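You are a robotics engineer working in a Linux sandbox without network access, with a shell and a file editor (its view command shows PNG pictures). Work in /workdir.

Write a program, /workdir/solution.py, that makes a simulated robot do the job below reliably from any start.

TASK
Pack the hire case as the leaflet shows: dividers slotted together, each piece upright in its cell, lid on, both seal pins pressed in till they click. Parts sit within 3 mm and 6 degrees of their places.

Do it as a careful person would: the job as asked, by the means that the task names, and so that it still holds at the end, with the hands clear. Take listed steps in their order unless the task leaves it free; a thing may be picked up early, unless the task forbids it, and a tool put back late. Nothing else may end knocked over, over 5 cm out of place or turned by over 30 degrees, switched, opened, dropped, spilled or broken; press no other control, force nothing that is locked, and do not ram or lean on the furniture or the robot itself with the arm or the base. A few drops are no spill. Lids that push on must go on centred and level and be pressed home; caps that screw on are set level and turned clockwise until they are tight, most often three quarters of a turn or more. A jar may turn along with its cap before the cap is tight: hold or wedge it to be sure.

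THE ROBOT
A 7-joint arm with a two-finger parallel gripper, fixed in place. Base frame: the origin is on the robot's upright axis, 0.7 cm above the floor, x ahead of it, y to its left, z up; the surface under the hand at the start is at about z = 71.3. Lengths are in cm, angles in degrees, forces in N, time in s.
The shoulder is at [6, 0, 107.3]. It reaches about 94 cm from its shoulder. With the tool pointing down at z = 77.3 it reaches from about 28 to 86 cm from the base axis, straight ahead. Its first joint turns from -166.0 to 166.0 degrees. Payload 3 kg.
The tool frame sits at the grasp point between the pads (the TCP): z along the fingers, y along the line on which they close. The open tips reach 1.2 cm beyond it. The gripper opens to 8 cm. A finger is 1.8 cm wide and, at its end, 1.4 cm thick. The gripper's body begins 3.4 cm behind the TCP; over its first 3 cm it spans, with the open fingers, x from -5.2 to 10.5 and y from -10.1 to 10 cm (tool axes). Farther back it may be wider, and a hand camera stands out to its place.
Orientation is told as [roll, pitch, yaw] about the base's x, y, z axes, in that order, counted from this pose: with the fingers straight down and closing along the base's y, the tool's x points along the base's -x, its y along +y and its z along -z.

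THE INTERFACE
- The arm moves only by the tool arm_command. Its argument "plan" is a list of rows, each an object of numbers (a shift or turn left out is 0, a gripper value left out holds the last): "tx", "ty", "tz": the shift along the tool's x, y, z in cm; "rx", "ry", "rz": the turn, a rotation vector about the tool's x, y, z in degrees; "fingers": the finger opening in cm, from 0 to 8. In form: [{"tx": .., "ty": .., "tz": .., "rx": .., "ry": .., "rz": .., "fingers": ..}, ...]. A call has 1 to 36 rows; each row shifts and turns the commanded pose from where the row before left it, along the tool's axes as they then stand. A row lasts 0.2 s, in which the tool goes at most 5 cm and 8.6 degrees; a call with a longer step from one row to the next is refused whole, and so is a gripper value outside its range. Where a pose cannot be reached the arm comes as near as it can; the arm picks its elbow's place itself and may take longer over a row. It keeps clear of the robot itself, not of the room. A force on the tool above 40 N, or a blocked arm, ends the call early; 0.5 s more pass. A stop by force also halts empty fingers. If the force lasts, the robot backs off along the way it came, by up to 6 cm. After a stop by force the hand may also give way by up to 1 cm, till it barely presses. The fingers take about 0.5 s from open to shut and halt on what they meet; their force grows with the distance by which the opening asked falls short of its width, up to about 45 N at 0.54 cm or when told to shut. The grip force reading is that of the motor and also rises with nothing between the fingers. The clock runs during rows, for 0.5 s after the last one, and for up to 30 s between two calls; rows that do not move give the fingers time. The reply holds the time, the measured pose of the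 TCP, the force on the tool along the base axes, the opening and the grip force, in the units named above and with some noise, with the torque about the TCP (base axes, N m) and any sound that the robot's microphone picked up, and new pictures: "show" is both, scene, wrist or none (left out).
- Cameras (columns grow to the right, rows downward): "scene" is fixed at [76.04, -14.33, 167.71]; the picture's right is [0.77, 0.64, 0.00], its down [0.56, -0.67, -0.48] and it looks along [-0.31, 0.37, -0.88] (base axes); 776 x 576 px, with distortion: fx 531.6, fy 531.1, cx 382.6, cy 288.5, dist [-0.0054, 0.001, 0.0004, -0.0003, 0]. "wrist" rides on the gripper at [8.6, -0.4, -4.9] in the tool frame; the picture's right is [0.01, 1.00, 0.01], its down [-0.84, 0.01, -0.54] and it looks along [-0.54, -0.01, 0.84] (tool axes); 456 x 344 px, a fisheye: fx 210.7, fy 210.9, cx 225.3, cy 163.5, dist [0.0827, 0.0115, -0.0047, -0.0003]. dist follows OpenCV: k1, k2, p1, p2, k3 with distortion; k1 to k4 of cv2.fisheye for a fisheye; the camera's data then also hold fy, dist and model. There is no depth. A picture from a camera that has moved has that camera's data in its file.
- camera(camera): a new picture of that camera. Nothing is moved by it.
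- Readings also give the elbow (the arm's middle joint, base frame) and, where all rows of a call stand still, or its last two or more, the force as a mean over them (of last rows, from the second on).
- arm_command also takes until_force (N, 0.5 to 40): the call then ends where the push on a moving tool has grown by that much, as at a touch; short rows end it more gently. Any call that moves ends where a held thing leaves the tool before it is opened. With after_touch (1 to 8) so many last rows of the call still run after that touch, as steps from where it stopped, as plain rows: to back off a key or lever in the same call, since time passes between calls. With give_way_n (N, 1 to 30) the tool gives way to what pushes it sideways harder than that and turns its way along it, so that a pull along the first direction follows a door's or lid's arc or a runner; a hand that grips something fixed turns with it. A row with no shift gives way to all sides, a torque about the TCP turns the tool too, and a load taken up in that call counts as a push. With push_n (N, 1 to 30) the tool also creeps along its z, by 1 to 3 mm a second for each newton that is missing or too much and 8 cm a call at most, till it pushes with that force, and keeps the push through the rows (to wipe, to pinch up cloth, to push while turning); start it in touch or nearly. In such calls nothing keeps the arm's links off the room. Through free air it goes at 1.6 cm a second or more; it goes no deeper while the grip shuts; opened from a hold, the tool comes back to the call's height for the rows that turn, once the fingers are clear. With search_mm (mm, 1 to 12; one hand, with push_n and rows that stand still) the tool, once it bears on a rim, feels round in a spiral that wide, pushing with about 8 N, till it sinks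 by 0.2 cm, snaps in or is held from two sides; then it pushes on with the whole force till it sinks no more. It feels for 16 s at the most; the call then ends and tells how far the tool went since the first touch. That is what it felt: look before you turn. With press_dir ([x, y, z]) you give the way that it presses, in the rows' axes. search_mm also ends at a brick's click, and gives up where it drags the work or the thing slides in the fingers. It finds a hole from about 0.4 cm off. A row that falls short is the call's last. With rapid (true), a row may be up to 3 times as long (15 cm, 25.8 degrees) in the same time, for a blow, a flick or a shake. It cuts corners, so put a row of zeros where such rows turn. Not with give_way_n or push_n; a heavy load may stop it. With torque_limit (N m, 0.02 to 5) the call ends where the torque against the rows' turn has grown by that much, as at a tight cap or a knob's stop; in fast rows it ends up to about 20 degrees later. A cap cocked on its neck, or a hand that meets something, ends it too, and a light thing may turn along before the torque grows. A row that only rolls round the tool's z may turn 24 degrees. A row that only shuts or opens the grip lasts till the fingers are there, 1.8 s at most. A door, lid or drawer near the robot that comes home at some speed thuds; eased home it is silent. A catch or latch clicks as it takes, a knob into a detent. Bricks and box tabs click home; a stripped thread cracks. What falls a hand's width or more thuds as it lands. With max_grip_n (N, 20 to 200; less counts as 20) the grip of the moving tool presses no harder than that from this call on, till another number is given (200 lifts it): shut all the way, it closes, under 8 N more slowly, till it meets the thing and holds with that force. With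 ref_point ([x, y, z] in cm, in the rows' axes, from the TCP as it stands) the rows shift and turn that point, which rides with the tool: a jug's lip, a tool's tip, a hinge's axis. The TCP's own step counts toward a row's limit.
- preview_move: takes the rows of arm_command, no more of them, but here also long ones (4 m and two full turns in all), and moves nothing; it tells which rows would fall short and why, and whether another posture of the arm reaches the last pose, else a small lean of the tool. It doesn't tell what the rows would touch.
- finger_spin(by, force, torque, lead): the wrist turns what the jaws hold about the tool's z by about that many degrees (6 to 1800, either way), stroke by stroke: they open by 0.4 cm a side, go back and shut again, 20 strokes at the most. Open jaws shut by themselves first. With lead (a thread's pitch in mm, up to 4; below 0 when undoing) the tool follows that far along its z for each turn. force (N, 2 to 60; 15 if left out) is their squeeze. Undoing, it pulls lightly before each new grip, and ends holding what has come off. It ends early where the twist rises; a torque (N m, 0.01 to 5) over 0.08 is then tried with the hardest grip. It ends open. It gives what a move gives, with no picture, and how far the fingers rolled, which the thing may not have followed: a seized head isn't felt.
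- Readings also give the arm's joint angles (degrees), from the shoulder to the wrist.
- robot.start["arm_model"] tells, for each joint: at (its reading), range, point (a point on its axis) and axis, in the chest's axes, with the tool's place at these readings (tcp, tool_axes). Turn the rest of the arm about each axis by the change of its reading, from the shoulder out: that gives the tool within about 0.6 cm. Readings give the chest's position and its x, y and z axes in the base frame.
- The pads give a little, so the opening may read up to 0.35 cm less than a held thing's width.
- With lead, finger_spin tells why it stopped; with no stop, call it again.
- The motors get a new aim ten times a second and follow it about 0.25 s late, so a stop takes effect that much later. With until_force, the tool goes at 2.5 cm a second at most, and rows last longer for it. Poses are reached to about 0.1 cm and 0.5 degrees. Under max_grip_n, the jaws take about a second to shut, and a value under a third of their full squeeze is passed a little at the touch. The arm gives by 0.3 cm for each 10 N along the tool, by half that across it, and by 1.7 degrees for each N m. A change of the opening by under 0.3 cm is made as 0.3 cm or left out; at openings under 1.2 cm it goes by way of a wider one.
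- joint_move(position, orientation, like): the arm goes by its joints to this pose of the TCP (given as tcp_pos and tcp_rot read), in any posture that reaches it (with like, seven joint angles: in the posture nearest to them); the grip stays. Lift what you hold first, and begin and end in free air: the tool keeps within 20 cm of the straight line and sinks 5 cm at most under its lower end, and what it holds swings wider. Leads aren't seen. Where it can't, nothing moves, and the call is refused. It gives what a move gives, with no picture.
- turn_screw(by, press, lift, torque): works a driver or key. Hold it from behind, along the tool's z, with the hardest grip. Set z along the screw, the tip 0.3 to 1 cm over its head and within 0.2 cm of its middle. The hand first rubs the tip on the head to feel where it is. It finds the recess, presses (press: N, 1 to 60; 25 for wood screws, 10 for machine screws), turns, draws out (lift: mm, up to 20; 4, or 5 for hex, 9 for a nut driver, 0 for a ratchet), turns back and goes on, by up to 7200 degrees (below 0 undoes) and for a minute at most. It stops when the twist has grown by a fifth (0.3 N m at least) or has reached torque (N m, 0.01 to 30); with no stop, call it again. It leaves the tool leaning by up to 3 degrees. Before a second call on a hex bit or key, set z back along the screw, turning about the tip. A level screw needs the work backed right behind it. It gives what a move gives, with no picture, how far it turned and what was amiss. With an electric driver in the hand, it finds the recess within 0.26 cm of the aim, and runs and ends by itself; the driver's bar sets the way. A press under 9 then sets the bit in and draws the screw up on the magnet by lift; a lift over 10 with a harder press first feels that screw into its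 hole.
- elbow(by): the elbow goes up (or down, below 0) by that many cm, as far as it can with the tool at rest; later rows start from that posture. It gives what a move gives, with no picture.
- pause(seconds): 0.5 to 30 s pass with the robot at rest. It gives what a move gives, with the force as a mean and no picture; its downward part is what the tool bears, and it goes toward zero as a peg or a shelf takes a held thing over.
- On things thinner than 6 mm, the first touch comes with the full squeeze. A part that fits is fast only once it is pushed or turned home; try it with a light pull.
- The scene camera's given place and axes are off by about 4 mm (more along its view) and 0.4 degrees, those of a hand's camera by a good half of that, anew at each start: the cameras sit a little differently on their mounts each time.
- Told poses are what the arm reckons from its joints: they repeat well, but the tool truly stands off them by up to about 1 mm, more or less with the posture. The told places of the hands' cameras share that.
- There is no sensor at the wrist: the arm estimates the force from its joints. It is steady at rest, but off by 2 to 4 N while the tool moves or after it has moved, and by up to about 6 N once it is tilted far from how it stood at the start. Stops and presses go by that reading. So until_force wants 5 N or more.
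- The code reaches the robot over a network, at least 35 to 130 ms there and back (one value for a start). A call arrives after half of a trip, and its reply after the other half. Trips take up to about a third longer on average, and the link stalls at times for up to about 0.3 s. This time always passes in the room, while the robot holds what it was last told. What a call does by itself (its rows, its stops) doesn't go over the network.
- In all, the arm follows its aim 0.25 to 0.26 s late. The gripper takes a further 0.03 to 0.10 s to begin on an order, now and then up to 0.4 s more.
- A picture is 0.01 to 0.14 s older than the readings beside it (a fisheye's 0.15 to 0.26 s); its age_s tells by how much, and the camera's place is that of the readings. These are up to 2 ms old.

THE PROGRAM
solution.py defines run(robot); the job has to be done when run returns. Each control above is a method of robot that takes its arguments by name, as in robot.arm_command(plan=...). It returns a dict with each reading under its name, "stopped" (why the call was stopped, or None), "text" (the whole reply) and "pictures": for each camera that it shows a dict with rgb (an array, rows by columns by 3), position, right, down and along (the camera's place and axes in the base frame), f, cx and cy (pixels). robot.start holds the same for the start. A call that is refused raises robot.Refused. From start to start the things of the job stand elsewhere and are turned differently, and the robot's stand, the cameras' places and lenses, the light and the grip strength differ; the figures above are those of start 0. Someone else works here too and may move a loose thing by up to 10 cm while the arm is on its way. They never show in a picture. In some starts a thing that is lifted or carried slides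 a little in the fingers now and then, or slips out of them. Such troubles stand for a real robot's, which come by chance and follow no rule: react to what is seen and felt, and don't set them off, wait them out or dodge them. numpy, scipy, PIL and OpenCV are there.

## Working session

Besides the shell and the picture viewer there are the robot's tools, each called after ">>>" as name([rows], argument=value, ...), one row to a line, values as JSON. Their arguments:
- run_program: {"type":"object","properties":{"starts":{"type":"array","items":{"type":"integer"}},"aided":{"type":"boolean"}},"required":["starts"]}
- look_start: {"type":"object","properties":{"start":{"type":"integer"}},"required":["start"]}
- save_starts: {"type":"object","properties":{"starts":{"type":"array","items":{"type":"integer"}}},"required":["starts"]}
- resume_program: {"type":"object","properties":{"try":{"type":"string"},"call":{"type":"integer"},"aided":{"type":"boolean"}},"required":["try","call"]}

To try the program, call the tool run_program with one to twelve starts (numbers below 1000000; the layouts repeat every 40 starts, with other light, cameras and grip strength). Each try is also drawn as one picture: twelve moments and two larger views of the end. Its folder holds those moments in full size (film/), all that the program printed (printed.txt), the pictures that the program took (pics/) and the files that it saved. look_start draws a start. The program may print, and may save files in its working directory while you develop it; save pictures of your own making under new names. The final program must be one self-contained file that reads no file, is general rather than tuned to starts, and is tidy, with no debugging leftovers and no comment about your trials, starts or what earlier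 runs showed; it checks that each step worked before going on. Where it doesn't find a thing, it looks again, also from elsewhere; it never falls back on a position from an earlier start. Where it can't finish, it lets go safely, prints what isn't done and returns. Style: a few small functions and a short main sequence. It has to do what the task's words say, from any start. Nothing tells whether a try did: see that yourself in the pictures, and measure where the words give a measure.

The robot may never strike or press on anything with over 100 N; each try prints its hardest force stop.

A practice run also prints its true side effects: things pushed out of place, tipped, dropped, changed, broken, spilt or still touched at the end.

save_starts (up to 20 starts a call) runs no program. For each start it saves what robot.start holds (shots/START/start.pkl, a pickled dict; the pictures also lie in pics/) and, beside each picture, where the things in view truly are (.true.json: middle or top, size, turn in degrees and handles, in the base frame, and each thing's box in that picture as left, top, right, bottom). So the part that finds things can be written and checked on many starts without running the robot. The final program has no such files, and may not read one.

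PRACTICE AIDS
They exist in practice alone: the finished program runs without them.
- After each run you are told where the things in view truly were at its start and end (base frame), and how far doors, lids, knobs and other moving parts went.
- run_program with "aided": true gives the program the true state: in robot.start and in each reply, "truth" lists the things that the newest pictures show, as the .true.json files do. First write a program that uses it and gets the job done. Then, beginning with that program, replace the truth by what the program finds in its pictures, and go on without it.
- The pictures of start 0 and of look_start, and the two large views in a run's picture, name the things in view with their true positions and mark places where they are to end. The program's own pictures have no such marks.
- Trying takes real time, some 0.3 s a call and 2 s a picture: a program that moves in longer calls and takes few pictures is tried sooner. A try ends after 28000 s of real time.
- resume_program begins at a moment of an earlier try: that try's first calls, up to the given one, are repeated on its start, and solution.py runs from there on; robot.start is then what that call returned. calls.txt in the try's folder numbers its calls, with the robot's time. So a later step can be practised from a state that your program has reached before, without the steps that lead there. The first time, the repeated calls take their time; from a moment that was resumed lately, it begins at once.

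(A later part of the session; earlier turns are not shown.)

```bash
cd /workdir && cat src/g_dividers.py src/d_parts.py src/z_main.py
```

```text
# ---------------------------------------------------------------- step 2: the dividers

DIVIDER_PLACES = [(LONG, 0, 3, 0), (LONG, 0, -3, 0), (SHORT, 0, 0, 90), (SHORT, -6, 0, 90), (SHORT, 6, 0, 90)]
PINCH_FROM_END, SCOOP_FROM_END = 2.25, 0.9


def across(pose, divider):
    return abs(pose.local(divider.pose.p)[1])


def survey_store(bench):
    """Finds the lid and the loose dividers. One that is hidden by a fallen one is kept while its board shows."""
    scale, store = bench.scale, bench.store

    def look(frame, x, y, distance, yaw=90, slant=4):
        target = frame([x, y, 0])
        return bench.look_at(target, distance, wrap(frame.yaw + yaw - outward(target) - 45) + 45, slant)

    views = [look(store, 0, y, distance) for y, distance in ((18, 28), (3, 23), (-5, 23), (-12, 23))]
    bench.lid = find_lid(views[:2], store @ Pose(18 * Y), scale).pose
    kept = [d for d in bench.dividers if not d.fallen and board_share(views[1:], d, scale) > 0.88]
    fresh = [*find_dividers(views[1:], store, scale), *find_dividers(views[:3], bench.lid @ Pose(scale * LID[2] * Z), scale)]
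    spot = spot_fallen(views, store, fresh + kept, scale)
    fresh = [divider for divider in fresh if not spot or across(spot, divider) > 2.5]
    bench.dividers = fresh + [old for old in kept if all(across(old.pose, new) > 0.8 for new in fresh)]
    if spot:
        views += [look(spot, 0, 0, 19)] + [look(spot, -6 * side, 0, 21, 90 - 90 * side, 35) for side in (1, -1)]
        fallen = fit_fallen(views, spot, bench.dividers, scale)
        print("  fallen", fallen.length, bench.case.local(fallen.pose.p), round(lean(fallen.pose)), round(board_share(views[-3:], fallen, scale), 2))  #D
        bench.dividers += [fallen] * int(board_share(views[-3:], fallen, scale) > 0.8)
    print("store", bench.case.local(bench.lid.p), [(d.length, *bench.case.local(d.pose.p).round(1).tolist()) for d in bench.dividers], len(fresh))  #D


def shove_cost(bench, frame, x, limit):
    """What it takes to push a divider so far that it can be grasped at x; best away from the case."""
    beyond = abs(x) - limit
    return (beyond > 0.01) * (20 + beyond / 2 + 2 * (x * frame.R[:, 0] @ bench.mat.R[:, 0] > 0))


def pinches(bench, divider):
    """Grasps of the top edge: best near the middle, worst where the fingers can't follow it into the case."""
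    scale, end = bench.scale, bench.scale * divider.length / 2
    for x in np.r_[0, np.arange(end - PINCH_FROM_END + 4.2, 0.5, -0.3)]:
        inside = min(x, end - PINCH_FROM_END)
        at_slot = abs(wrap(inside - end, scale * CELL) - scale * WALL) < 1.5
        hindered = at_slot and divider.length == SHORT
        height = scale * DIVIDER_HEIGHT + TIP - (1.2 if hindered else 1.8)
        for side, yaw, slack in product((1, -1), (0, 180), (1.3, 0.7, 0.45)):
            cost = inside / 8 + 2 * hindered + at_slot + 0.3 / slack + shove_cost(bench, divider.pose, side * x, inside)
            yield Grasp(divider.pose, Pose(np.array([side * x, 0, height]), hand(yaw)), WALL, slack, cost, divider)


def scoops(bench, divider):
    """Grasps from above that take in both long edges of a fallen divider, in a level frame on its lower one."""
    height, limit = bench.scale * DIVIDER_HEIGHT, bench.scale * divider.length / 2 - SCOOP_FROM_END
    pose = divider.pose.nudged([0, 0, height, 180, 0, 0]) if lean(divider.pose) > 120 else divider.pose
    pose = pose.nudged([0, 0, 0, 0, 0, 180 * (pose.R[2, 1] > 0)])
    rise, span = height * pose.R[2, 2], -height * pose.R[2, 1]
    frame = pose.nudged([0, 0, 0, heading([rise, span]), 0, 0])
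    for x, side, yaw, slack in product(np.arange(limit + 4.2, 0, -0.3), (1, -1), (0, 180), (1.4, 0.7)):
        grip = Pose(np.array([side * x, span / 2, min(rise, 0) + TIP + 0.3]), hand(yaw))
        cost = 8 + min(x, limit) / 5 + 0.5 / slack + shove_cost(bench, frame, side * x, limit)
        yield Grasp(frame, grip, span + WALL * abs(rise) / height, slack, cost, divider)


def shove_divider(bench, grasp, distance):
    """Pushes a divider along its length towards a grasp, so that its end stands out from its neighbours."""
    arm, divider, side = bench.arm, grasp.thing, np.sign(grasp.grip.p[0])
    bench.dividers.remove(divider)
    last = grasp.grip.p * [0, 1, 1] + side * (distance - bench.scale * divider.length / 2 - FINGER_THICKNESS) * X
    lifts = (0.35,) if not divider.fallen else (0.3,) if grasp.width < 3.3 else (-0.7, -0.4)
    grips = [Pose(last + [0, y, z], hand(yaw)) for y, z, yaw in product(np.arange(-4, 5) / 8 * grasp.width, lifts, (90, 270))]
    end = bench.choose([Grasp(grasp.frame, grip, 0, 0, abs(grip.p[1] - last[1])) for grip in grips], 0.3, -0.3).pose
    way = side * unit(flat(grasp.frame.R[:, 0]))
    start = end.shifted(-(distance + 1.4) * way)
    bench.go(bench.above(start, 10), fingers=0)
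    if bench.lower(start):
        arm.feel(end, 10, 0.3)
        print("  shoved", distance, grasp.frame.local(arm.pose.p) - last, arm.reply["ft_force"])  #D
        arm.shift(-0.8 * way, 0.3)
    arm.shift(5 * Z)


def rest_on_lid(bench, roll=0):
    """Gives the divider in the hand a place on the lid: upright or, if held by its edges, to tip off the handle."""
    width = bench.held.width
    y, z = 5.5, 0.0
    if width > 1:
        y, z = HANDLE[1] + 0.65 * width, HANDLE[2] - LID[2] - 0.65 * np.sqrt(max(DIVIDER_HEIGHT ** 2 - width ** 2, 0))
    place = Pose(bench.scale * np.array([0, -y, LID[2] + max(z, 0)]), turn(roll * X))
    frames = [bench.lid.nudged([0, 0, 0, 0, 0, yaw]) @ place for yaw in (0, 180)]
    bench.held = bench.choose([replace(bench.held, frame=frame, slack=1.4) for frame in frames], 0.1, -1)


def raise_divider(bench, grasp):
    """Takes a fallen divider to the lid. The fingers close towards its lower edge, which rights it if it is steep."""
    arm = bench.arm
    bench.go(bench.above(grasp.pose, 12), fingers=grasp.opening)
    bench.reach(grasp.pose)
    if grasp.width > 2.7 and arm.sink(0.8 * (grasp.width - 2.7)):
        arm.shift(0.15 * Z)
    for opening in np.r_[np.arange(grasp.width, 0.8, -0.6), 0.5]:
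        arm.grip(opening)
        print("    scoop", opening, arm.opening, arm.reply["ft_force"])  #D
        if arm.opening > opening + 0.2:
            break
        arm.shift(-0.3 * grasp.frame.R[:, 1] * (opening > 0.8))
    width = arm.opening + 0.3 if arm.opening > 1 else WALL
    arm.close_on(width)
    grip = grasp.frame.inverse() @ arm.pose
    bench.held = replace(grasp, grip=Pose(grip.p * [1, 0, 1] + width / 2 * Y, grasp.grip.R), width=width)
    bench.dividers.remove(grasp.thing)
    rest_on_lid(bench, -25 * (width < 1 and lean(grasp.thing.pose) > 90))
    arm.shift(3 * Z, 0.5)
    bench.let_go()


def pinch_divider(bench, grasp):
    """Picks up a standing divider after a close look."""
    divider = grasp.thing
    targets = [grasp.frame([0, 0, DIVIDER_HEIGHT]) - aside * facing_away(grasp.frame).R[:, 1] for aside in (7, 2)]
    views = [bench.look_at(target, 19, polar(grasp.pose)[3], 0) for target in targets]
    fit = refine(views, grasp.frame, divider_model(divider.length, bench.scale), (0.15, 0.2, 0, 0, 0, 1), (3, 2))
    print("divider", divider.length, "grasp", grasp.grip.p, grasp.opening, "relook", grasp.frame.local(fit.pose.p), round(fit.support, 2))  #D
    if fit.support < 0.6 or norm(fit.pose.p - grasp.frame.p) > 0.3:
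        raise Trouble("the divider has moved")
    grasp.frame = fit.pose
    bench.go(grasp.pose.shifted(5.5 * Z), fingers=grasp.opening)
    bench.take(grasp)
    bench.dividers.remove(divider)
    rest_on_lid(bench)
    bench.arm.shift(3 * Z, 0.5)


def take_divider(bench, length):
    """Gets a divider of this length into the hand, first making room or righting one where that is needed."""
    for _ in range(8):
        survey_store(bench)
        dividers = [divider for divider in bench.dividers if divider.length == length or divider.fallen]
        if not dividers:
            raise Trouble("no such divider is to be seen")
        grasp = bench.choose([grasp for d in dividers for grasp in (scoops if d.fallen else pinches)(bench, d)], 0.6)
        divider = grasp.thing
        beyond = abs(grasp.grip.p[0]) - bench.scale * divider.length / 2 + (SCOOP_FROM_END if divider.fallen else PINCH_FROM_END)
        if divider.fallen or beyond > 0.01: print("  plan", divider.fallen, grasp.grip.p, round(grasp.width, 2), grasp.slack, round(beyond, 1))  #D
        if beyond > 0.01:
            shove_divider(bench, grasp, min(beyond + 1.2, 4.2))
        elif divider.fallen:
            raise_divider(bench, grasp)
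        else:
            return pinch_divider(bench, grasp)
    raise Trouble("no divider can be made to stand ready")


def way_in(place, length, scale):
    """A divider's poses on its way past the rim: one corner dips in, moves up to the wall, and the other follows."""
    corner, rim = scale * length / 2, scale * (RIM[2] - FLOOR)
    steps = ((-0.3, 0.8, 4), (-0.3, -0.5, 4), (0.15, -0.5, 2.5), (0.25, -0.5, 0), (0.05, -0.9, 0))
    return [place.nudged([corner + x, 0, rim + z, 0, tilt, 0]) @ Pose(-corner * X) for x, z, tilt in steps]


def insert_divider(bench, length, x, y, yaw):
    """Lowers the divider in the hand into the case. Returns how far over its place it came to rest."""
    arm, grip = bench.arm, bench.held.grip
    yaw = min((yaw, yaw + 180), key=lambda angle: strain(bench.at(x, y, FLOOR, angle) @ grip))
    bench.track_case([bench.look_from(Pose(bench.case([0, 0, 17]), bench.at(x, y, 0, yaw).R @ grip.R))])
    place = bench.at(x, y, FLOOR, yaw)
    first, *others = [pose @ grip for pose in way_in(place, length, bench.scale)]
    bench.go(first.shifted(3 * Z))
    bench.lower(first)
    lag = (arm.aim.p - first.p) @ place.R[:, 1] * place.R[:, 1]
    for pose in others:
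        arm.feel(pose.shifted(lag), 6, 0.25)
        if arm.reply["stopped"]: print("  caught", place.local(bench.load().p))  #D
    arm.sink(RIM[2])
    print("  down", place.local(bench.load().p), turn_vector(place.R.T @ bench.load().R), arm.opening)  #D
    return bench.load().p[2] - place.p[2]


def bring_divider(bench, length, x, y, yaw):
    take_divider(bench, length)
    if not any(insert_divider(bench, length, x, y, yaw) < 1.7 for _ in range(2)):
        raise Trouble("the divider doesn't go in")
    bench.release()


def divider_is_in(bench, length, x, y, yaw):
    """Looks at a divider's place from above and from the side, and presses it down where it stands proud."""
    model = divider_model(length, bench.scale)
    for _ in range(4):
        top = bench.at(x, y, FLOOR + DIVIDER_HEIGHT, yaw)
        facing = wrap(top.yaw + 90 - outward(top.p) - 45, 180) + 45
        views = [bench.look_at(top.p, 19, facing, slant) for slant in (3, 32)]
        bench.track_case(views)
        place = bench.at(x, y, FLOOR, yaw)
        guesses = [place.nudged([0, 0, z, 0, tilt * z, 0]) for z in (0, 0.5, 1, 1.6) for tilt in (0, 5, -5)][2:]
        fit = best_fit(views, guesses, model, (0.2, 0.2, 0.5, 0, 3, 1), (5, 3, 2))
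        print("  seen", place.local(fit.pose.p), turn_vector(place.R.T @ fit.pose.R), round(fit.support, 2))  #D
        if fit.support < 0.6:
            return False
        proud, along = max((place.local(fit.pose(along * X))[2], along) for along in (CELL, -CELL))
        if proud < 0.2:
            return True
        bench.press(top.nudged([along * (lean(fit.pose) > 1.5), 0, 0, 0, 0, 0]), proud, 15)
    raise Trouble("the divider doesn't go home")


def pack_dividers(bench):
    for place in DIVIDER_PLACES:
        persist(bench, bring_divider, divider_is_in, *place)


# ---------------------------------------------------------------- finding dividers, lid and pins

LONG, SHORT, DIVIDER_HEIGHT = 23.4, 17.4, 3.85
CLIP_X, CLIP_HEIGHT = 7.0, 1.3
LID = np.array([12.62, 9.6, 3.75])
HANDLE = np.array([2.55, 0.6, 5.95])
TAB_THICKNESS, TAB_HOLE_RADIUS = 0.6, 0.5
HOLDER_RADIUS, HOLDER_HEIGHT = 0.88, 2.45
HEAD_RADIUS, HEAD_HEIGHT, SHANK_RADIUS, SHANK_LENGTH = 1.03, 1.55, 0.39, 2.3


@dataclass(eq=False)
class Divider:
    length: float
    pose: Pose          # at the middle of its lower edge, with x along it
    fallen: bool = False


def divider_model(length, scale):
    x, z = scale * length / 2, scale * DIVIDER_HEIGHT
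    top = edges_along([[-x, 0, z], [x, 0, z]], 0.5)
    ends = both_ends(edges_along([[x, -0.06, z], [x, 0.06, z]], 0.04))
    return lambda view, pose: [(top, stripe(TAN, WALL)), (ends, more(TAN))]


def divider_solid(length, scale):
    return scale * box_corners((-length / 2, length / 2), (-WALL / 2, WALL / 2), (0, DIVIDER_HEIGHT))


def face_points(length, scale, count=89):
    """Points spread evenly over a divider's face."""
    share = (np.arange(count) + 0.5) / count
    return scale * np.c_[length * (share - 0.5), 0 * share, DIVIDER_HEIGHT * (share * count * 0.618 % 1)]


def brownness(view):
    """1 where the picture shows the dividers' board, -1 where it shows something else, 0 where it can't tell."""
    warmth = np.log(np.exp(view.colour) - 6) @ np.float32([1, -0.8, -0.2])
    warmth -= np.percentile(warmth[view.clear > 0], 60)
    return np.clip((warmth - 0.18) / 0.08, -1, 1) * (warmth < 0.9) * view.clear


def board_share(views, divider, scale):
    """The share of a divider's face at which the views show board."""
    points = divider.pose(face_points(divider.length, scale))
    seen = np.array([sample(brownness(view), view.project(points)) for view in views])
    return np.sum(seen > 0.3) / max(np.sum(np.abs(seen) > 0.3), len(points))


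def streaks(view, points):
    """A plan view of thin, bright, brown lines."""
    tan, pixels = view.colour @ TAN, view.project(points)
    dimmed = np.minimum(tan, np.percentile(tan[view.clear > 0], 30) + cv2.blur(brownness(view), (3, 3)) + 1)
    image = cv2.GaussianBlur(sample(cv2.blur(dimmed, (3, 3)), pixels), (0, 0), 0.6)
    return np.ma.array(np.tanh(cv2.morphologyEx(image, cv2.MORPH_TOPHAT, np.ones((9, 9))) / 0.35), mask=~view.shows(pixels))


def best_line(points, area):
    """The level line with the most points on it, as a pose."""
    bins = np.arange(-30, 30, 0.1)
    frames = [area.nudged([0, 0, 0, 0, 0, yaw]) for yaw in np.arange(-90, 90, 0.5)]
    votes = np.array([np.histogram(frame.local(points)[:, 1], len(bins), (-30.05, 29.95))[0] for frame in frames])
    row, column = np.unravel_index(ndimage.gaussian_filter1d(votes * 1.0, 1).argmax(), votes.shape)
    return frames[row].nudged([0, bins[column], 0, 0, 0, 0])


def find_dividers(views, area, scale):
    """The upright dividers within about 20 cm of a pose, by their top edges. Their ends may rest on top of the clips."""
    points = area(grid(np.arange(-26, 20, 0.1), np.arange(-17, 17, 0.1), scale * DIVIDER_HEIGHT))
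    image = np.ma.stack([streaks(view, points) for view in views]).mean(0).filled(0)
    bright = points[(image > 0.15) & (image > 1.2 * cv2.blur(image, (7, 7)))]
    seats = [((a + b) / 2, heading([2 * CLIP_X, a - b])) for a, b in product((0, CLIP_HEIGHT), repeat=2)]
    for _ in range(8):
        line = best_line(bright, area)
        x, y, _ = line.local(bright).T
        run = np.sort(x[np.abs(y) < 0.2])
        run = max(np.split(run, np.nonzero(np.diff(run) > 1.3)[0] + 1), key=len)
        bright = bright[np.abs(y) > 0.7]
        if len(run) > 80 and np.ptp(run) > 0.85 * SHORT:
            length = min((LONG, SHORT), key=lambda size: abs(scale * size - np.ptp(run)))
            middles = np.linspace(run[0] + scale * length / 2, run[-1] - scale * length / 2, 3)[[1, 0, 2]]
            guesses = [line.nudged([x, 0, z, 0, tilt, 0]) for z, tilt in seats for x in middles]
            fit = best_fit(views, guesses, divider_model(length, scale), (1, 0.3, 0, 0, 0, 1), (5, 3, 2))
            print("   line", length, area.local(fit.pose.p), round(lean(fit.pose)), round(fit.support, 2), round(board_share(views, Divider(length, fit.pose), scale), 2)) if fit.support < 0.75 or abs(area.local(fit.pose.p)[2]) > 0.1 else 0  #D
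            if fit.support > 0.6 and board_share(views, Divider(length, fit.pose), scale) > 0.85:
                yield Divider(length, fit.pose)


def unexplained(view, dividers, scale):
    """The brownness of a picture without the board that belongs to the known dividers."""
    brown, mask = brownness(view), np.ones_like(view.clear)
    for divider in dividers:
        for x in (np.arange(8) - 3.5) * divider.length / 8:
            view.blot(mask, divider.pose(divider_solid(divider.length / 8, scale) + scale * x * X))
    return np.minimum(brown, cv2.erode(mask, np.ones((7, 7))))


def spot_fallen(views, area, known, scale):
    """Roughly where a divider lies that isn't one of the known ones, or None."""
    def shape(x, y):
        out = outside(x, y, (scale * SHORT / 2, 1.0))
        return np.where(out < 0, 1.0, -0.05 * (out < 2))

    points = grid(np.arange(-30, 15, 0.4), np.arange(-14, 36, 0.4), 3.0)
    image = np.median([sample(unexplained(view, known, scale).clip(0), view.project(area(points))) for view in views], 0)
    score, pose = match_shape(image, points, shape, 12, range(0, 180, 3))
    if score > 0.15: print("  stray score", round(float(score), 2))  #D
    return area @ pose if score > 0.25 else None


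def slot_contrast(views, pose, length, scale):
    """How plainly the slots show: in a long divider's upper half, or in a short one's lower half."""
    xs, zs = ((-CELL, 0, CELL), np.arange(2.5, 3.6, 0.2)) if length == LONG else ((-3, 3), np.arange(0.3, 1.4, 0.2))
    points = pose(scale * grid(np.add.outer(xs, np.arange(-0.9, 1, 0.1)).ravel(), zs)[..., [0, 2, 1]])
    strips = [sample(view.colour, view.project(points)).reshape(len(zs), len(xs), -1, 3) for view in views]
    return np.sum(np.std(np.median(strips, 1), 2))


def fit_fallen(views, middle, known, scale):
    """The divider, in any attitude, that covers the most unexplained board and the least else, and lies low."""
    browns = [cv2.blur(unexplained(view, known, scale), (3, 3)) for view in views]
    down = -scale * DIVIDER_HEIGHT / 2 * Z

    def attitudes(steps):
        return middle(steps[..., :3]), middle.R @ Rotation.from_euler("xyz", steps[..., 3:], degrees=True).as_matrix()

    def cover(steps, length):
        places, axes = attitudes(steps)
        points, total = places[:, None] + (face_points(length, scale) + down) @ axes.transpose(0, 2, 1), 0
        for view, brown in zip(views, browns):
            rays = (points - view.camera.p) @ axes
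            areas = length * np.abs(rays) @ [0, DIVIDER_HEIGHT, WALL / 2] / norm(rays) ** 3
            total = total + np.sum(areas * sample(brown, view.project(points)), 1)
        return total * (1 - 0.03 * steps[:, 2])

    def search(length):
        random, spread = np.random.default_rng(0), np.array([2, 1.5, 1.5, 60, 2, 3])
        steps = spread * random.normal(size=(3000, 6))
        for share in np.geomspace(0.4, 0.02, 20):
            best = steps[np.argsort(-cover(steps, length))[:20]]
            steps = np.vstack([best, np.repeat(best, 12, 0) + share * spread * random.normal(size=(240, 6))])
        return cover(best, length)[0], length, Pose(*attitudes(best[0]))

    _, length, pose = max(map(search, (LONG, SHORT)))
    ways = [pose.nudged([0, 0, 0, roll, 0, 0]) @ Pose(down) for roll in (0, 180)]
    return Divider(length, max(ways, key=lambda way: slot_contrast(views, way, length, scale)), fallen=True)


def lid_model(scale):
    top = scale * edges_along(rectangle(*LID), 1.0)
    tabs = scale * np.vstack([lug_edges(TAB_THICKNESS), hole_edges(TAB_HOLE_RADIUS, TAB_THICKNESS)[:, ::-1]])
    handle = scale * np.vstack([rectangle(*HANDLE), rectangle(*HANDLE[:2], LID[2] + 0.1)])

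    def model(view, pose):
        return [(top, differs), (silhouette(view, pose, [handle], 0.35), differs),
                (unhidden(view, pose, tabs, [pose(scale * rectangle(*LID))]), more(LIGHT + BLUE))]
    return model


def edginess(views, points):
    """A plan view of the edges that the pictures agree on."""
    def feature(colours, shown):
        smooth = cv2.GaussianBlur(colours, (0, 0), 0.8)
        return np.tanh(norm(np.hypot(*np.gradient(smooth, axis=(0, 1)))) / 0.06)
    return plan_view(views, points, feature)


def find_lid(views, area, scale):
    """The lid within about 15 cm of a pose: a plain rectangle with the handle in its middle."""
    def shape(x, y):
        out, handle = outside(x, y, scale * LID), outside(x, y, scale * HANDLE)
        return np.select([handle < 0.3, handle < 1, out < -0.6, out < 0.3], [3.0, 0.0, -0.25, 1.0])

    points = area.p + grid(*[np.arange(-26, 26, 0.25)] * 2, scale * LID[2])
    pose = match_shape(edginess(views, points), points, shape, 17, np.arange(0, 180, 2))[1]
    return refine(views, pose.shifted(-scale * LID[2] * Z), lid_model(scale), (0.5, 0.5, 0.2, 1, 1, 2), (6, 4, 2, 2))


def pin_solids(scale):
    """The pin's frame lies under its head, with z away from its tip."""
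    head = [ring(HEAD_RADIUS), ring(HEAD_RADIUS, HEAD_HEIGHT - 0.24), ring(HEAD_RADIUS - 0.24, HEAD_HEIGHT)]
    shank = [ring(SHANK_RADIUS), ring(SHANK_RADIUS, 0.28 - SHANK_LENGTH), ring(0.2, -SHANK_LENGTH)]
    return [scale * np.vstack(head), scale * np.vstack(shank)]


def pin_model(scale):
    return lambda view, pose: [(silhouette(view, pose, pin_solids(scale), 0.2), more(RED))]


def head_model(scale):
    return lambda view, pose: [(silhouette(view, pose, pin_solids(scale)[:1], 0.2), more(RED))]


def lying(point, yaw):
    """The pose of a round thing on its side: z towards the yaw, x up."""
    return Pose(point, turn(yaw * Z) @ np.array([Z, -Y, X]).T)


def red_spots(views, points):
    """The points of a level grid at which the pictures agree on something red, reddest first."""
    def redness(colours, shown):
        return np.clip(colours @ RED - np.median(colours[shown] @ RED) - 0.15, 0, 0.6)

    image = cv2.GaussianBlur(plan_view(views, points, redness), (0, 0), 1.2)
    peaks = (image == ndimage.maximum_filter(image, 7)) & (image > 0.15)
    return points[peaks][np.argsort(-image[peaks])]


def fit_pin(views, head, mat, scale):
    """The best fit of a lying pin with its head near the point. On the mat's edge it may slope."""
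    uneven = abs(past_mat(head, mat, scale)) < 3
    head = on_ground(head, mat, scale) + scale * Z
    guesses = [lying(head - 0.6 * towards(yaw), yaw) for yaw in range(0, 360, 30)]
    return best_fit(views, guesses, pin_model(scale), (0.15, 0.6, 0.6, 20, 10 * uneven), (6, 4, 2))


def find_holders(views, mat, scale):
    """The feet of the two white tubes that stand on the mat."""
    def shape(x, y):
        r = np.hypot(x, y) / HOLDER_RADIUS
        return np.select([r < 0.5, r < 1, r < 1.25], [-1.0, 1.0, -0.9])

    points = mat(grid(np.arange(-20, 20, 0.1), np.arange(-17, -6, 0.1), scale * HOLDER_HEIGHT))
    image, feet = plan_view(views, points, lambda colours, shown: colours @ LIGHT), []
    image -= np.median(image)
    for _ in range(2):
        top = match_shape(image, points, shape, 1.2, [0])[1].p
        image[norm(points - top) < 1.5] = 0
        feet.append(top - scale * HOLDER_HEIGHT * Z)
    return feet


# ---------------------------------------------------------------- the job

def persist(bench, bring, is_in, *place, tries=10):
    """Brings a part to its place until it is seen to be there. After trouble, it looks at everything afresh."""
    trouble = None
    for _ in range(tries):
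        try:
            if trouble:
                bench.let_go()
            else:
                bring(bench, *place)
            if is_in(bench, *place):
                return bench.tried.clear()
            trouble = None
        except Trouble as error:
            print("TROUBLE", error)  #D
            trouble = bench.last_trouble = error
        bench.cups = []
    raise Trouble(bench.last_trouble)


def withdraw(bench):
    """Leaves the hand empty and clear of the work."""
    for _ in range(3):
        with suppress(Trouble):
            bench.let_go()
            return bench.go(bench.above(bench.arm.aim, 25))


def run(robot):
    bench = Bench(robot)
    steps = {"measuring the case": study_case, "dividers": pack_dividers, "pieces": pack_cups,
             "lid": close_case, "seal pins": seal_case}
    try:
        for name, step in list(steps.items()):
            step(bench)
            del steps[name]
        print("The case is packed and sealed.")
    except Trouble as trouble:
        print(f"Stopped because {trouble}. Not done: {', '.join(steps)}.")
    if bench.mat:
        bench.let_go(); bench.look_at(bench.case([0, 0, 4]), 30)  #D
        withdraw(bench)
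```

```bash
cd /workdir && cat src/c_cups.py src/h_cups.py src/i_lid.py src/j_pins.py
```

```text
# ---------------------------------------------------------------- finding the pieces

@dataclass(frozen=True, eq=False)
class Kind:
    name: str
    height: float
    base: float         # radius at the foot
    colour: np.ndarray


VOTIVE = Kind("votive glass", 5.8, 2.1, ORANGE)
SHOT = Kind("shot glass", 6.0, 2.0, -LIGHT)
POT = Kind("sauce pot", 5.6, 1.95, BLUE)
CUP_RADIUS = 2.32


@dataclass(eq=False)
class Cup:
    kind: Kind
    pose: Pose          # at the middle of its foot, with z towards its mouth
    support: float = 1.0


def cup_solid(kind, scale):
    return scale * np.vstack([ring(kind.base, 0.15), ring(CUP_RADIUS - 0.05, kind.height - 0.1)])


def wall_edges(eye, kind, scale, count):
    """The bounds of a cup's wall as seen from eyes in its frame, and which are on its outline."""
    low, high = cup_solid(kind, scale)[[0, -1]]
    slope = (high - low)[0] / (high - low)[2]
    facing = np.arctan2(eye[..., 1:2], eye[..., :1])
    grazing = np.arccos(np.clip((low[0] + slope * eye[..., 2:]) / (norm(eye[..., :2])[..., None] + 1e-6), 0, 1))
    around = np.linspace(-np.pi, np.pi, count, endpoint=False) + 0 * facing
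    near = np.where(np.abs(around) < grazing, 1.0, -1.0)
    up = np.linspace(0.1, 0.9, count // 3) + 0 * facing
    one = np.ones_like(up)
    angle = facing + np.concatenate([around, around, grazing * one, -grazing * one], -1)
    share = np.concatenate([0 * near, 1 + 0 * near, up, up], -1)
    by_angle = np.concatenate([near, -near, 0 * one, 0 * one], -1)
    by_share = np.concatenate([0 * near, 0 * near, one, -one], -1)
    angle, share = (np.stack([a, a + 0.01 * b], -1) for a, b in ((angle, by_angle), (share, by_share)))
    radius, _, z = np.moveaxis(low + share[..., None] * (high - low), -1, 0)
    outline = np.concatenate([near > 0, near < 0, grazing * one > 0, grazing * one > 0], -1)
    return np.stack([radius * np.cos(angle), radius * np.sin(angle), z], -1), outline, by_share == 0


def cup_model(kind, scale):
    """Clear glass darkens what lies behind its wall; the others show an outline and a bright rim."""
    rim = scale * edges_along(ring(CUP_RADIUS - 0.17, kind.height - 0.06), 0.3)

    def model(view, pose):
        eye = pose.local(view.camera.p)
        edges, outline, level = wall_edges(eye, kind, scale, 30)
        if kind is SHOT:
            return [(edges[outline | level], more(kind.colour))]
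        from_above = eye[2] > scale * kind.height + 1
        return [(edges[outline], more(kind.colour))] + [(rim, stripe(LIGHT, 0.3))] * int(from_above)
    return model


def mouth_model(kind, scale):
    """A packed cup as seen from straight above."""
    rings = [(2.32, LIGHT + BLUE)] if kind is SHOT else [(2.4, kind.colour + LIGHT / 2), (2.0, -LIGHT)]
    parts = [(scale * edges_along(ring(radius, kind.height - 0.06), 0.3), more(colour)) for radius, colour in rings]
    return lambda view, pose: parts


def cup_scores(views, feet, scale):
    """For each kind, how well the pictures fit an upright cup at each of the points."""
    total, weight = np.zeros((3, len(feet))), np.full(len(feet), 0.3)
    for view in views:
        eye = view.camera.p - feet
        near = (norm(eye[:, :2]) < np.minimum(1.1 * eye[:, 2], 27)) & view.shows(view.project(feet + 3 * Z))
        edges, outline, level = wall_edges(eye[near], VOTIVE, scale, 12)
        pixels, normals = edge_pixels(view, edges + feet[near, None, None])
        trust = 25 / norm(eye[near])
        across = 2.2 * trust[:, None, None] * normals
        colour = cv2.GaussianBlur(view.colour, (0, 0), 0.9)
        steps = sample(colour, pixels + across) - sample(colour, pixels - across)
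        shown = view.shows(pixels) * trust[:, None] ** 2
        for row, (kind, used, full) in enumerate(((VOTIVE, outline, 0.3), (POT, outline, 0.2), (SHOT, outline | level, 0.08))):
            total[row, near] += np.sum(np.tanh(steps @ kind.colour / full) * shown * used, 1) / used.sum(1)
        weight[near] += shown.mean(1)
    return total / weight


def lean(pose):
    return norm(swing(Z, pose.R[:, 2]))


def past_mat(point, mat, scale):
    return outside(*mat.local(point).T[:2], scale * MAT_SIZE / 2)


def on_ground(point, mat, scale):
    """The point on the mat or the table below this one."""
    return flat(point) + (mat.p[2] - MAT_THICKNESS * (past_mat(point, mat, scale) > 0)) * Z


def nearest_views(views, point, count):
    showing = [view for view in views if view.shows(view.project(point))] or views
    return sorted(showing, key=lambda view: norm(view.camera.p - point))[:count]


def fit_cup(views, kind, pose, mat, scale):
    """A standing cup is on the mat or on the table, or it leans on the mat's edge."""
    views, model = nearest_views(views, pose([0, 0, 3]), 4), cup_model(kind, scale)
    fit = refine(views, pose, model, (0.6, 0.6, 0.3, 7, 7), (6, 4, 3, 2))
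    if lean(fit.pose) < 5 or not -0.8 < past_mat(fit.pose.p, mat, scale) < 2.6:
        foot = on_ground(fit.pose([0, 0, 4]), mat, scale)
        fit = refine(views, Pose(foot), model, (0.3, 0.3), (3, 2))
    return Cup(kind, fit.pose, fit.support)


def apart(cup, point):
    return norm(flat(cup.pose([0, 0, 3]) - point))


def find_cups(views, feet, mat, scale):
    """The standing cups over a grid of points, the plainest first."""
    scores = cup_scores(views, feet.reshape(-1, 3), scale).reshape((3,) + feet.shape[:2])
    found = []
    for kind, score, least in zip((VOTIVE, POT, SHOT), scores, (0.3, 0.3, 0.14)):
        peaks = (score == ndimage.maximum_filter(score, 7)) & (score > least)
        for value, foot in sorted(zip(score[peaks], feet[peaks]), key=lambda pair: -pair[0])[:100]:
            if all(apart(cup, foot) > 3.6 for cup in found if cup.support > 0.45):
                found.append(fit_cup(views, kind, Pose(foot), mat, scale))
                found[-1].support = 0.6 * found[-1].support + 0.4 * value
    cups = []
    for cup in sorted(found, key=lambda cup: -cup.support):
        if cup.support > 0.28 and all(apart(other, cup.pose([0, 0, 3])) > 3.8 for other in cups):
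            cups.append(cup)
    return cups


# ---------------------------------------------------------------- step 3: the pieces

CUP_PLACES = ([(VOTIVE, x, 0) for x in (-9, -3, 3, 9)] + [(SHOT, x, y) for y in (6, -6) for x in (-3, 3)]
              + [(POT, x, y) for y in (6, -6) for x in (-9, 9)])
TABLE_SPOTS = ((-8, -17), (14, -17), (36, -17), (36, 6), (16, 8), (-8, 8))


def survey_cups(bench):
    views = [bench.look_at(bench.at(x, y).p, 27) for x, y in TABLE_SPOTS]
    feet = bench.case(grid(np.arange(-24, 54, 0.45), np.arange(-29, 26, 0.45), -0.2))
    cups = [cup for cup in find_cups(views, feet, bench.mat, bench.scale)
            if outside(*bench.case.local(cup.pose.p)[:2], bench.scale * RIM) > 1]
    bench.cups = []
    for cup in cups:
        kinds = [other.kind for other in bench.cups] + [kind for kind, _, _ in bench.packed]
        if kinds.count(cup.kind) < 4:
            bench.cups.append(cup)
    print("cups", [(c.kind.name[:2], *bench.case.local(c.pose.p)[:2].round(1).tolist(), round(lean(c.pose)), round(float(c.support), 2)) for c in cups])  #D


def cup_grasps(cup, scale):
    """Grasps of the part that stands out of the case. A leaning hand reaches farther, most with its pads' tips."""
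    lowest = scale * (RIM[2] - FLOOR) + 0.25
    for pitch, short in [(pitch, 0) for pitch in (0, 15, -15, 28, -28, 40)] + [(44, 0.4), (48, 0.8)]:
        height = lowest + TIP * np.cos(np.radians(pitch)) + FINGER_WIDTH / 2 * np.sin(np.radians(abs(pitch)))
        for yaw, slack in product(range(0, 360, 15), (2.6, 1.0)):
            grip = Pose((height - short / 2) * Z + short * towards(yaw), hand(yaw, pitch))
            yield Grasp(cup.pose, grip, 2 * scale * CUP_RADIUS, slack, abs(pitch) / 12 + 3 * short, cup)


def take_cup(bench, kind):
    """Picks the handiest cup of a kind after a close look."""
    if not any(cup.kind is kind for cup in bench.cups):
        survey_cups(bench)
    cups = [cup for cup in bench.cups if cup.kind is kind]
    if not cups:
        raise Trouble(f"no {kind.name} stands ready")
    grasp = bench.choose([grasp for cup in cups for grasp in cup_grasps(cup, bench.scale)], 1.2)
    view = bench.look_from(bench.above(grasp.pose, 13), fingers=grasp.opening)
    fit = refine([view], grasp.frame, cup_model(kind, bench.scale), (0.3, 0.3), (5, 3, 2))
    print(kind.name, bench.case.local(grasp.frame.p), round(lean(grasp.frame)), "grasp", polar(grasp.pose)[[1, 3, 4, 5]].round(), grasp.slack, "relook", (fit.pose.p - grasp.frame.p)[:2], round(fit.support, 2))  #D
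    if fit.support < 0.35 or norm(fit.pose.p - grasp.frame.p) > 0.6:
        raise Trouble(f"the {kind.name} has moved")
    bench.take(replace(grasp, frame=fit.pose))
    bench.cups.remove(grasp.thing)
    bench.arm.shift(2 * Z)


def diagonal(bench, grasp, foot):
    """The grasp, moved to a cup in a cell and turned so that the fingers come between its neighbours."""
    across = heading(grasp.grip.R[:, 1]) - bench.case.yaw
    frames = [Pose(foot + 0.5 * Z, turn((yaw - across) * Z)) for yaw in (45, 135, 225, 315)]
    best = bench.choose([replace(grasp, frame=frame, slack=1.2) for frame in frames], 1.0, -0.4)
    return replace(best, frame=Pose(foot, best.frame.R))


def bring_cup(bench, kind, x, y):
    take_cup(bench, kind)
    put = diagonal(bench, bench.held, bench.at(x, y, FLOOR).p)
    bench.look_from(bench.above(put.pose, 13))
    if bench.set_down(put.frame) > 2:
        raise Trouble(f"the {kind.name} doesn't go into its cell")
    bench.release()


def cup_is_in(bench, kind, x, y):
    """Looks into a cell and centres the cup that stands there."""
    for tolerance in (0.17, 0.17, 0.2, 0.23, 0.28):
        view = bench.look_at(bench.at(x, y, kind.height).p, 14, polar(bench.arm.aim)[3], 0)
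        bench.track_case([view])
        cell = bench.at(x, y, FLOOR)
        guesses = [cell] + [cell.shifted(0.45 * towards(yaw)) for yaw in range(0, 360, 60)]
        fit = best_fit([view], guesses, mouth_model(kind, bench.scale), (0.3, 0.3), (4, 3, 2))
        print("  seen", cell.local(fit.pose.p)[:2], round(fit.support, 2))  #D
        if fit.support < 0.58:
            return False
        bench.packed.add((kind, x, y))
        if norm(fit.pose.p - cell.p) < tolerance:
            return True
        grasp = diagonal(bench, next(cup_grasps(Cup(kind, fit.pose), bench.scale)), fit.pose.p)
        bench.go(grasp.pose.shifted(4 * Z), fingers=grasp.opening)
        bench.take(grasp)
        bench.set_down(Pose(cell.p, grasp.frame.R))
        bench.release()
    raise Trouble(f"the {kind.name} doesn't stay in the middle of its cell")


def pack_cups(bench):
    for place in CUP_PLACES:
        persist(bench, bring_cup, cup_is_in, *place)


# ---------------------------------------------------------------- step 4: the lid

def lid_grasps(lid, scale):
    """Grasps of the handle by its sides or, less good, by its ends."""
    for yaw, pitch in product((0, 90, 180, 270), (0, 12, -12, 24, 36)):
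        grip = Pose((scale * (LID[2] + 0.5) + TIP) * Z, hand(yaw, pitch))
        by_ends = yaw in (90, 270)
        yield Grasp(lid, grip, 2 * scale * HANDLE[0 if by_ends else 1], 2.4, abs(pitch) / 12 + 4 * by_ends)


def take_lid(bench):
    """Lifts the lid by its handle, first drawing its tab out from under the case's ledge."""
    arm, scale = bench.arm, bench.scale
    area = Pose(flat(bench.lid.p) + bench.mat.p[2] * Z)
    views = [bench.look_at(area([0, 0, 4]), distance, yaw) for distance, yaw in ((32, 70), (25, 0))]
    fit = find_lid(views, area, scale)
    print("lid", bench.case.local(fit.pose.p), round(wrap(fit.pose.yaw - bench.case.yaw, 180)), round(lean(fit.pose), 1), round(fit.support, 2))  #D
    if fit.support < 0.4:
        raise Trouble("the lid isn't to be seen")
    bench.lid = fit.pose
    grasp = bench.choose(lid_grasps(fit.pose, scale), 0.3)
    views.append(bench.look_from(bench.above(grasp.pose, 15), fingers=8))
    fit = refine(views, fit.pose, lid_model(scale), (0.3, 0.3, 0.1, 0.5, 0.5, 1), (3, 2))
    if refine(views[-1:], fit.pose, lid_model(scale), (0.1, 0.1), (2,)).support < 0.4:
        raise Trouble("the lid has moved")
    bench.go(bench.above(grasp.pose, 11), fingers=grasp.opening)
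    bench.take(replace(grasp, frame=fit.pose))
    for step in (0.8 * Z, 3 * unit(flat(fit.pose.p - bench.case.p)), 4 * Z):
        arm.feel(within_reach(arm.aim.shifted(step)), 10)
    bench.go(bench.above(arm.aim, 20))


def bring_lid(bench):
    bench.track_case([bench.look_at(bench.case([0, 0, 4]), 22, yaw) for yaw in (-80, 80)])
    take_lid(bench)
    places = [bench.at(0, 0, LEDGE[2], yaw) for yaw in (0, 180)]
    place = min(places, key=lambda place: abs(wrap(place.yaw - bench.load().yaw)) / 90 + strain(place @ bench.held.grip))
    seated = place @ bench.held.grip
    bench.look_from(bench.above(seated, 20))
    bench.go(seated.shifted(7 * Z))
    if bench.set_down(place, 1.6, 12) > 0.7:
        raise Trouble("the lid doesn't go on")
    bench.release(2.4)


def lid_is_on(bench):
    place = bench.at(0, 0, LEDGE[2])
    views = [bench.look_at(bench.case([0, 0, 6]), 22, yaw) for yaw in (90, 0)]
    fit = refine(views, place, lid_model(bench.scale), (0.3, 0.3, 0.3, 2, 2, 1), (5, 3, 2))
    print("  lid on", place.local(fit.pose.p), turn_vector(place.R.T @ fit.pose.R), round(fit.support, 2))  #D
    if fit.support > 0.55:
        bench.lid = fit.pose
    return fit.support > 0.55 and norm(fit.pose.p - place.p) < 0.5 and lean(fit.pose) < 1.8


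def close_case(bench):
    persist(bench, bring_lid, lid_is_on)


# ---------------------------------------------------------------- step 5: the pins

PIN_SLANT = 50.0        # of the hand as it picks up a lying pin, so that it can then stand it up
TAB_TOP = LUG[2] + TAB_THICKNESS
PIN_SPOTS = ((-8, -17), (14, -17), (-30, -17), (-8, 10), (16, 8), (36, 6), (36, -17), (-30, 6))


def pin_grip(slant):
    """The tool's pose on a pin's head, in the pin's frame; a slant leans the hand over the head's end."""
    return Pose(np.array([0.5 + abs(slant) / 500, 0, 0.75 + slant / 140]), lying(X, 0).R.T @ hand(0, slant))


def pin_grasps(pin, scale):
    """Grasps of a loose pin from all sides, each centred on what comes between the pads."""
    points = pin(np.vstack(pin_solids(scale) + [ring(SHANK_RADIUS, z, 6) for z in np.arange(-2, 0, 0.3)]))
    head = pin([0, 0, 0.6])
    for aside, pitch in product(range(0, 360, 15), range(-24, 45, 4)):
        yaw = heading(pin.R[:, 2]) + aside
        x, y, _ = Pose(head, turn(yaw * Z)).local(points).T
        low, high = np.percentile(y[np.abs(x) < FINGER_WIDTH / 2 + 0.2], [0, 100])
        pose = Pose(head + (low + high) / 2 * towards(yaw + 90) + min(0.5 + abs(pitch) / 150, 0.7) * Z, hand(yaw, pitch))
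        cost = abs(wrap(aside, 90)) / 20 + abs(wrap(aside, 180)) / 60 + abs(pitch) / 20
        for slack in (1.6, 0.8):
            yield Grasp(pin, pin.inverse() @ pose, high - low, slack, cost)


def examine_pin(bench, head):
    """The pose of the pin whose head is near the point, from two close views, or None."""
    views = [bench.look_at(head, 18, yaw, 14) for yaw in (-20, 100)]
    spots = red_spots(views, head + grid(*[np.arange(-4, 4, 0.2)] * 2))
    if not len(spots):
        return None
    fit = fit_pin(views, min(spots, key=lambda spot: norm(spot - head)), bench.mat, bench.scale)
    print("pin", bench.case.local(fit.pose.p), round(wrap(heading(fit.pose.R[:, 2]) - bench.case.yaw)), round(lean(fit.pose)), round(fit.support, 2))  #D
    return fit.pose if fit.support > 0.45 else None


def search_pin(bench):
    """Looks over the table until it finds a loose pin."""
    for x, y in PIN_SPOTS:
        views = [bench.look_at(bench.at(x, y).p, 27)]
        bench.holders = bench.holders or find_holders(views, bench.mat, bench.scale)
        spots = red_spots(views, bench.at(x, y)(grid(*[np.arange(-17, 17, 0.25)] * 2, 1.0)))
        for head in spots[outside(*bench.case.local(spots).T[:2], bench.scale * LUG) > 1][:3]:
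            pin = examine_pin(bench, head)
            if pin:
                return pin
    raise Trouble("no loose pin is to be seen")


def move_pin(bench, pin, place):
    """Lays a loose pin down at the place, turned as nearly like it as the arm allows. Returns its new pose."""
    bench.pins = [pin]
    grasp = bench.choose(pin_grasps(pin, bench.scale), 0.6, -0.5)
    print("  grasp", grasp.grip.p, polar(grasp.pose), round(grasp.width, 1), grasp.slack, round(grasp.cost, 1))  #D
    bench.go(bench.above(grasp.pose, 10), fingers=grasp.opening)
    bench.take(grasp)
    bench.pins = []
    bench.arm.shift(3 * Z)
    put = bench.choose([replace(bench.held, frame=place.nudged([0, 0, 0, by, 0, 0]), cost=abs(by) / 30)
                        for by in range(-180, 180, 15)], 0.1, -1)
    bench.go(bench.above(put.pose, 6))
    bench.set_down(put.frame)
    bench.release()
    return examine_pin(bench, put.frame([0, 0, HEAD_HEIGHT / 2])) or search_pin(bench)


def lay_out_pin(bench):
    """Gets a pin to lie on the cleared end of the mat with its head towards the case. Returns its pose."""
    pin, place = search_pin(bench), lying(bench.mat(bench.scale * np.array([32, -2, 1.0])), bench.mat.yaw + 180)
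    for _ in range(4):
        yaw = heading(pin.R[:, 2])
        if norm(pin.p - place.p) < 3 and abs(wrap(yaw - bench.mat.yaw - 180)) < 20:
            return lying(flat(pin.p) + place.p[2] * Z, yaw)
        pin = move_pin(bench, pin, place)
    raise Trouble("the pin doesn't stay where it is laid")


def take_pin(bench):
    pin = lay_out_pin(bench)
    grasp = Grasp(pin, pin_grip(PIN_SLANT), 2 * bench.scale * HEAD_RADIUS, 3.0)
    view = bench.look_from(grasp.pose.shifted(5 * Z), fingers=grasp.opening)
    fit = refine([view], pin, pin_model(bench.scale), (0, 0.3, 0.3, 5), (5, 3, 2))
    print("  relook", pin.local(fit.pose.p), turn_vector(pin.R.T @ fit.pose.R), round(fit.support, 2))  #D
    if fit.support < 0.5:
        raise Trouble("the pin has moved")
    bench.take(replace(grasp, frame=fit.pose))
    bench.arm.shift(3 * Z)


def bring_pin(bench, side):
    """Stands a pin in the hole of a tab, with the hand leaning away from the case."""
    take_pin(bench)
    seats = [(bench.at(side * HOLE_X, 0, TAB_TOP + 1, 90 - 90 * side + by), abs(by) / 30) for by in (0, 15, -15, 30, -30)]
    put = bench.choose([replace(bench.held, frame=seat, slack=0, cost=cost) for seat, cost in seats], 0.3)
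    view = bench.look_from(put.pose.shifted(8 * Z))
    fit = refine([view], bench.load(), pin_model(bench.scale), (0.2, 0.05, 0.2, 1, 3), (5, 3, 2))
    print("  in hand", bench.load().local(fit.pose([0, 0, -2.3])) + 2.3 * Z, turn_vector(bench.load().R.T @ fit.pose.R), round(fit.support, 2), polar(put.pose))  #D
    for aside in (0 * X, 0.2 * X, -0.2 * X, 0.2 * Y, -0.2 * Y):
        if bench.set_down(put.frame @ Pose(aside - bench.scale * Z), SHANK_LENGTH + 0.3, 9) < 1.45:
            return bench.release(2)
        bench.arm.shift(3 * Z)
    raise Trouble("the pin doesn't go into its hole")


def pin_is_in(bench, side):
    """Looks whether a pin stands in the tab, and presses it home."""
    seat = bench.at(side * HOLE_X, 0, TAB_TOP, 90 - 90 * side)
    view = bench.look_at(seat.p, 16, wrap(seat.yaw + 180 - outward(seat.p) - 45) + 45 + 20 * -side, 25)
    fit = best_fit([view], [seat.shifted(z * Z) for z in (0, 0.7, 1.4)], head_model(bench.scale), (0.2, 0.2, 0.4), (5, 3, 2))
    print("  seen", seat.local(fit.pose.p), round(fit.support, 2))  #D
    if fit.support < 0.5:
        return False
    left, sound = bench.press(seat.shifted(bench.scale * HEAD_HEIGHT * Z), max(seat.local(fit.pose.p)[2], 0.8), 30)
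    if "snap" not in sound and "click" not in sound and left > 0.15:
        raise Trouble("the pin doesn't click home")
    return left > -0.6


def seal_case(bench):
    for side in (-1, 1):
        persist(bench, bring_pin, pin_is_in, side)
```

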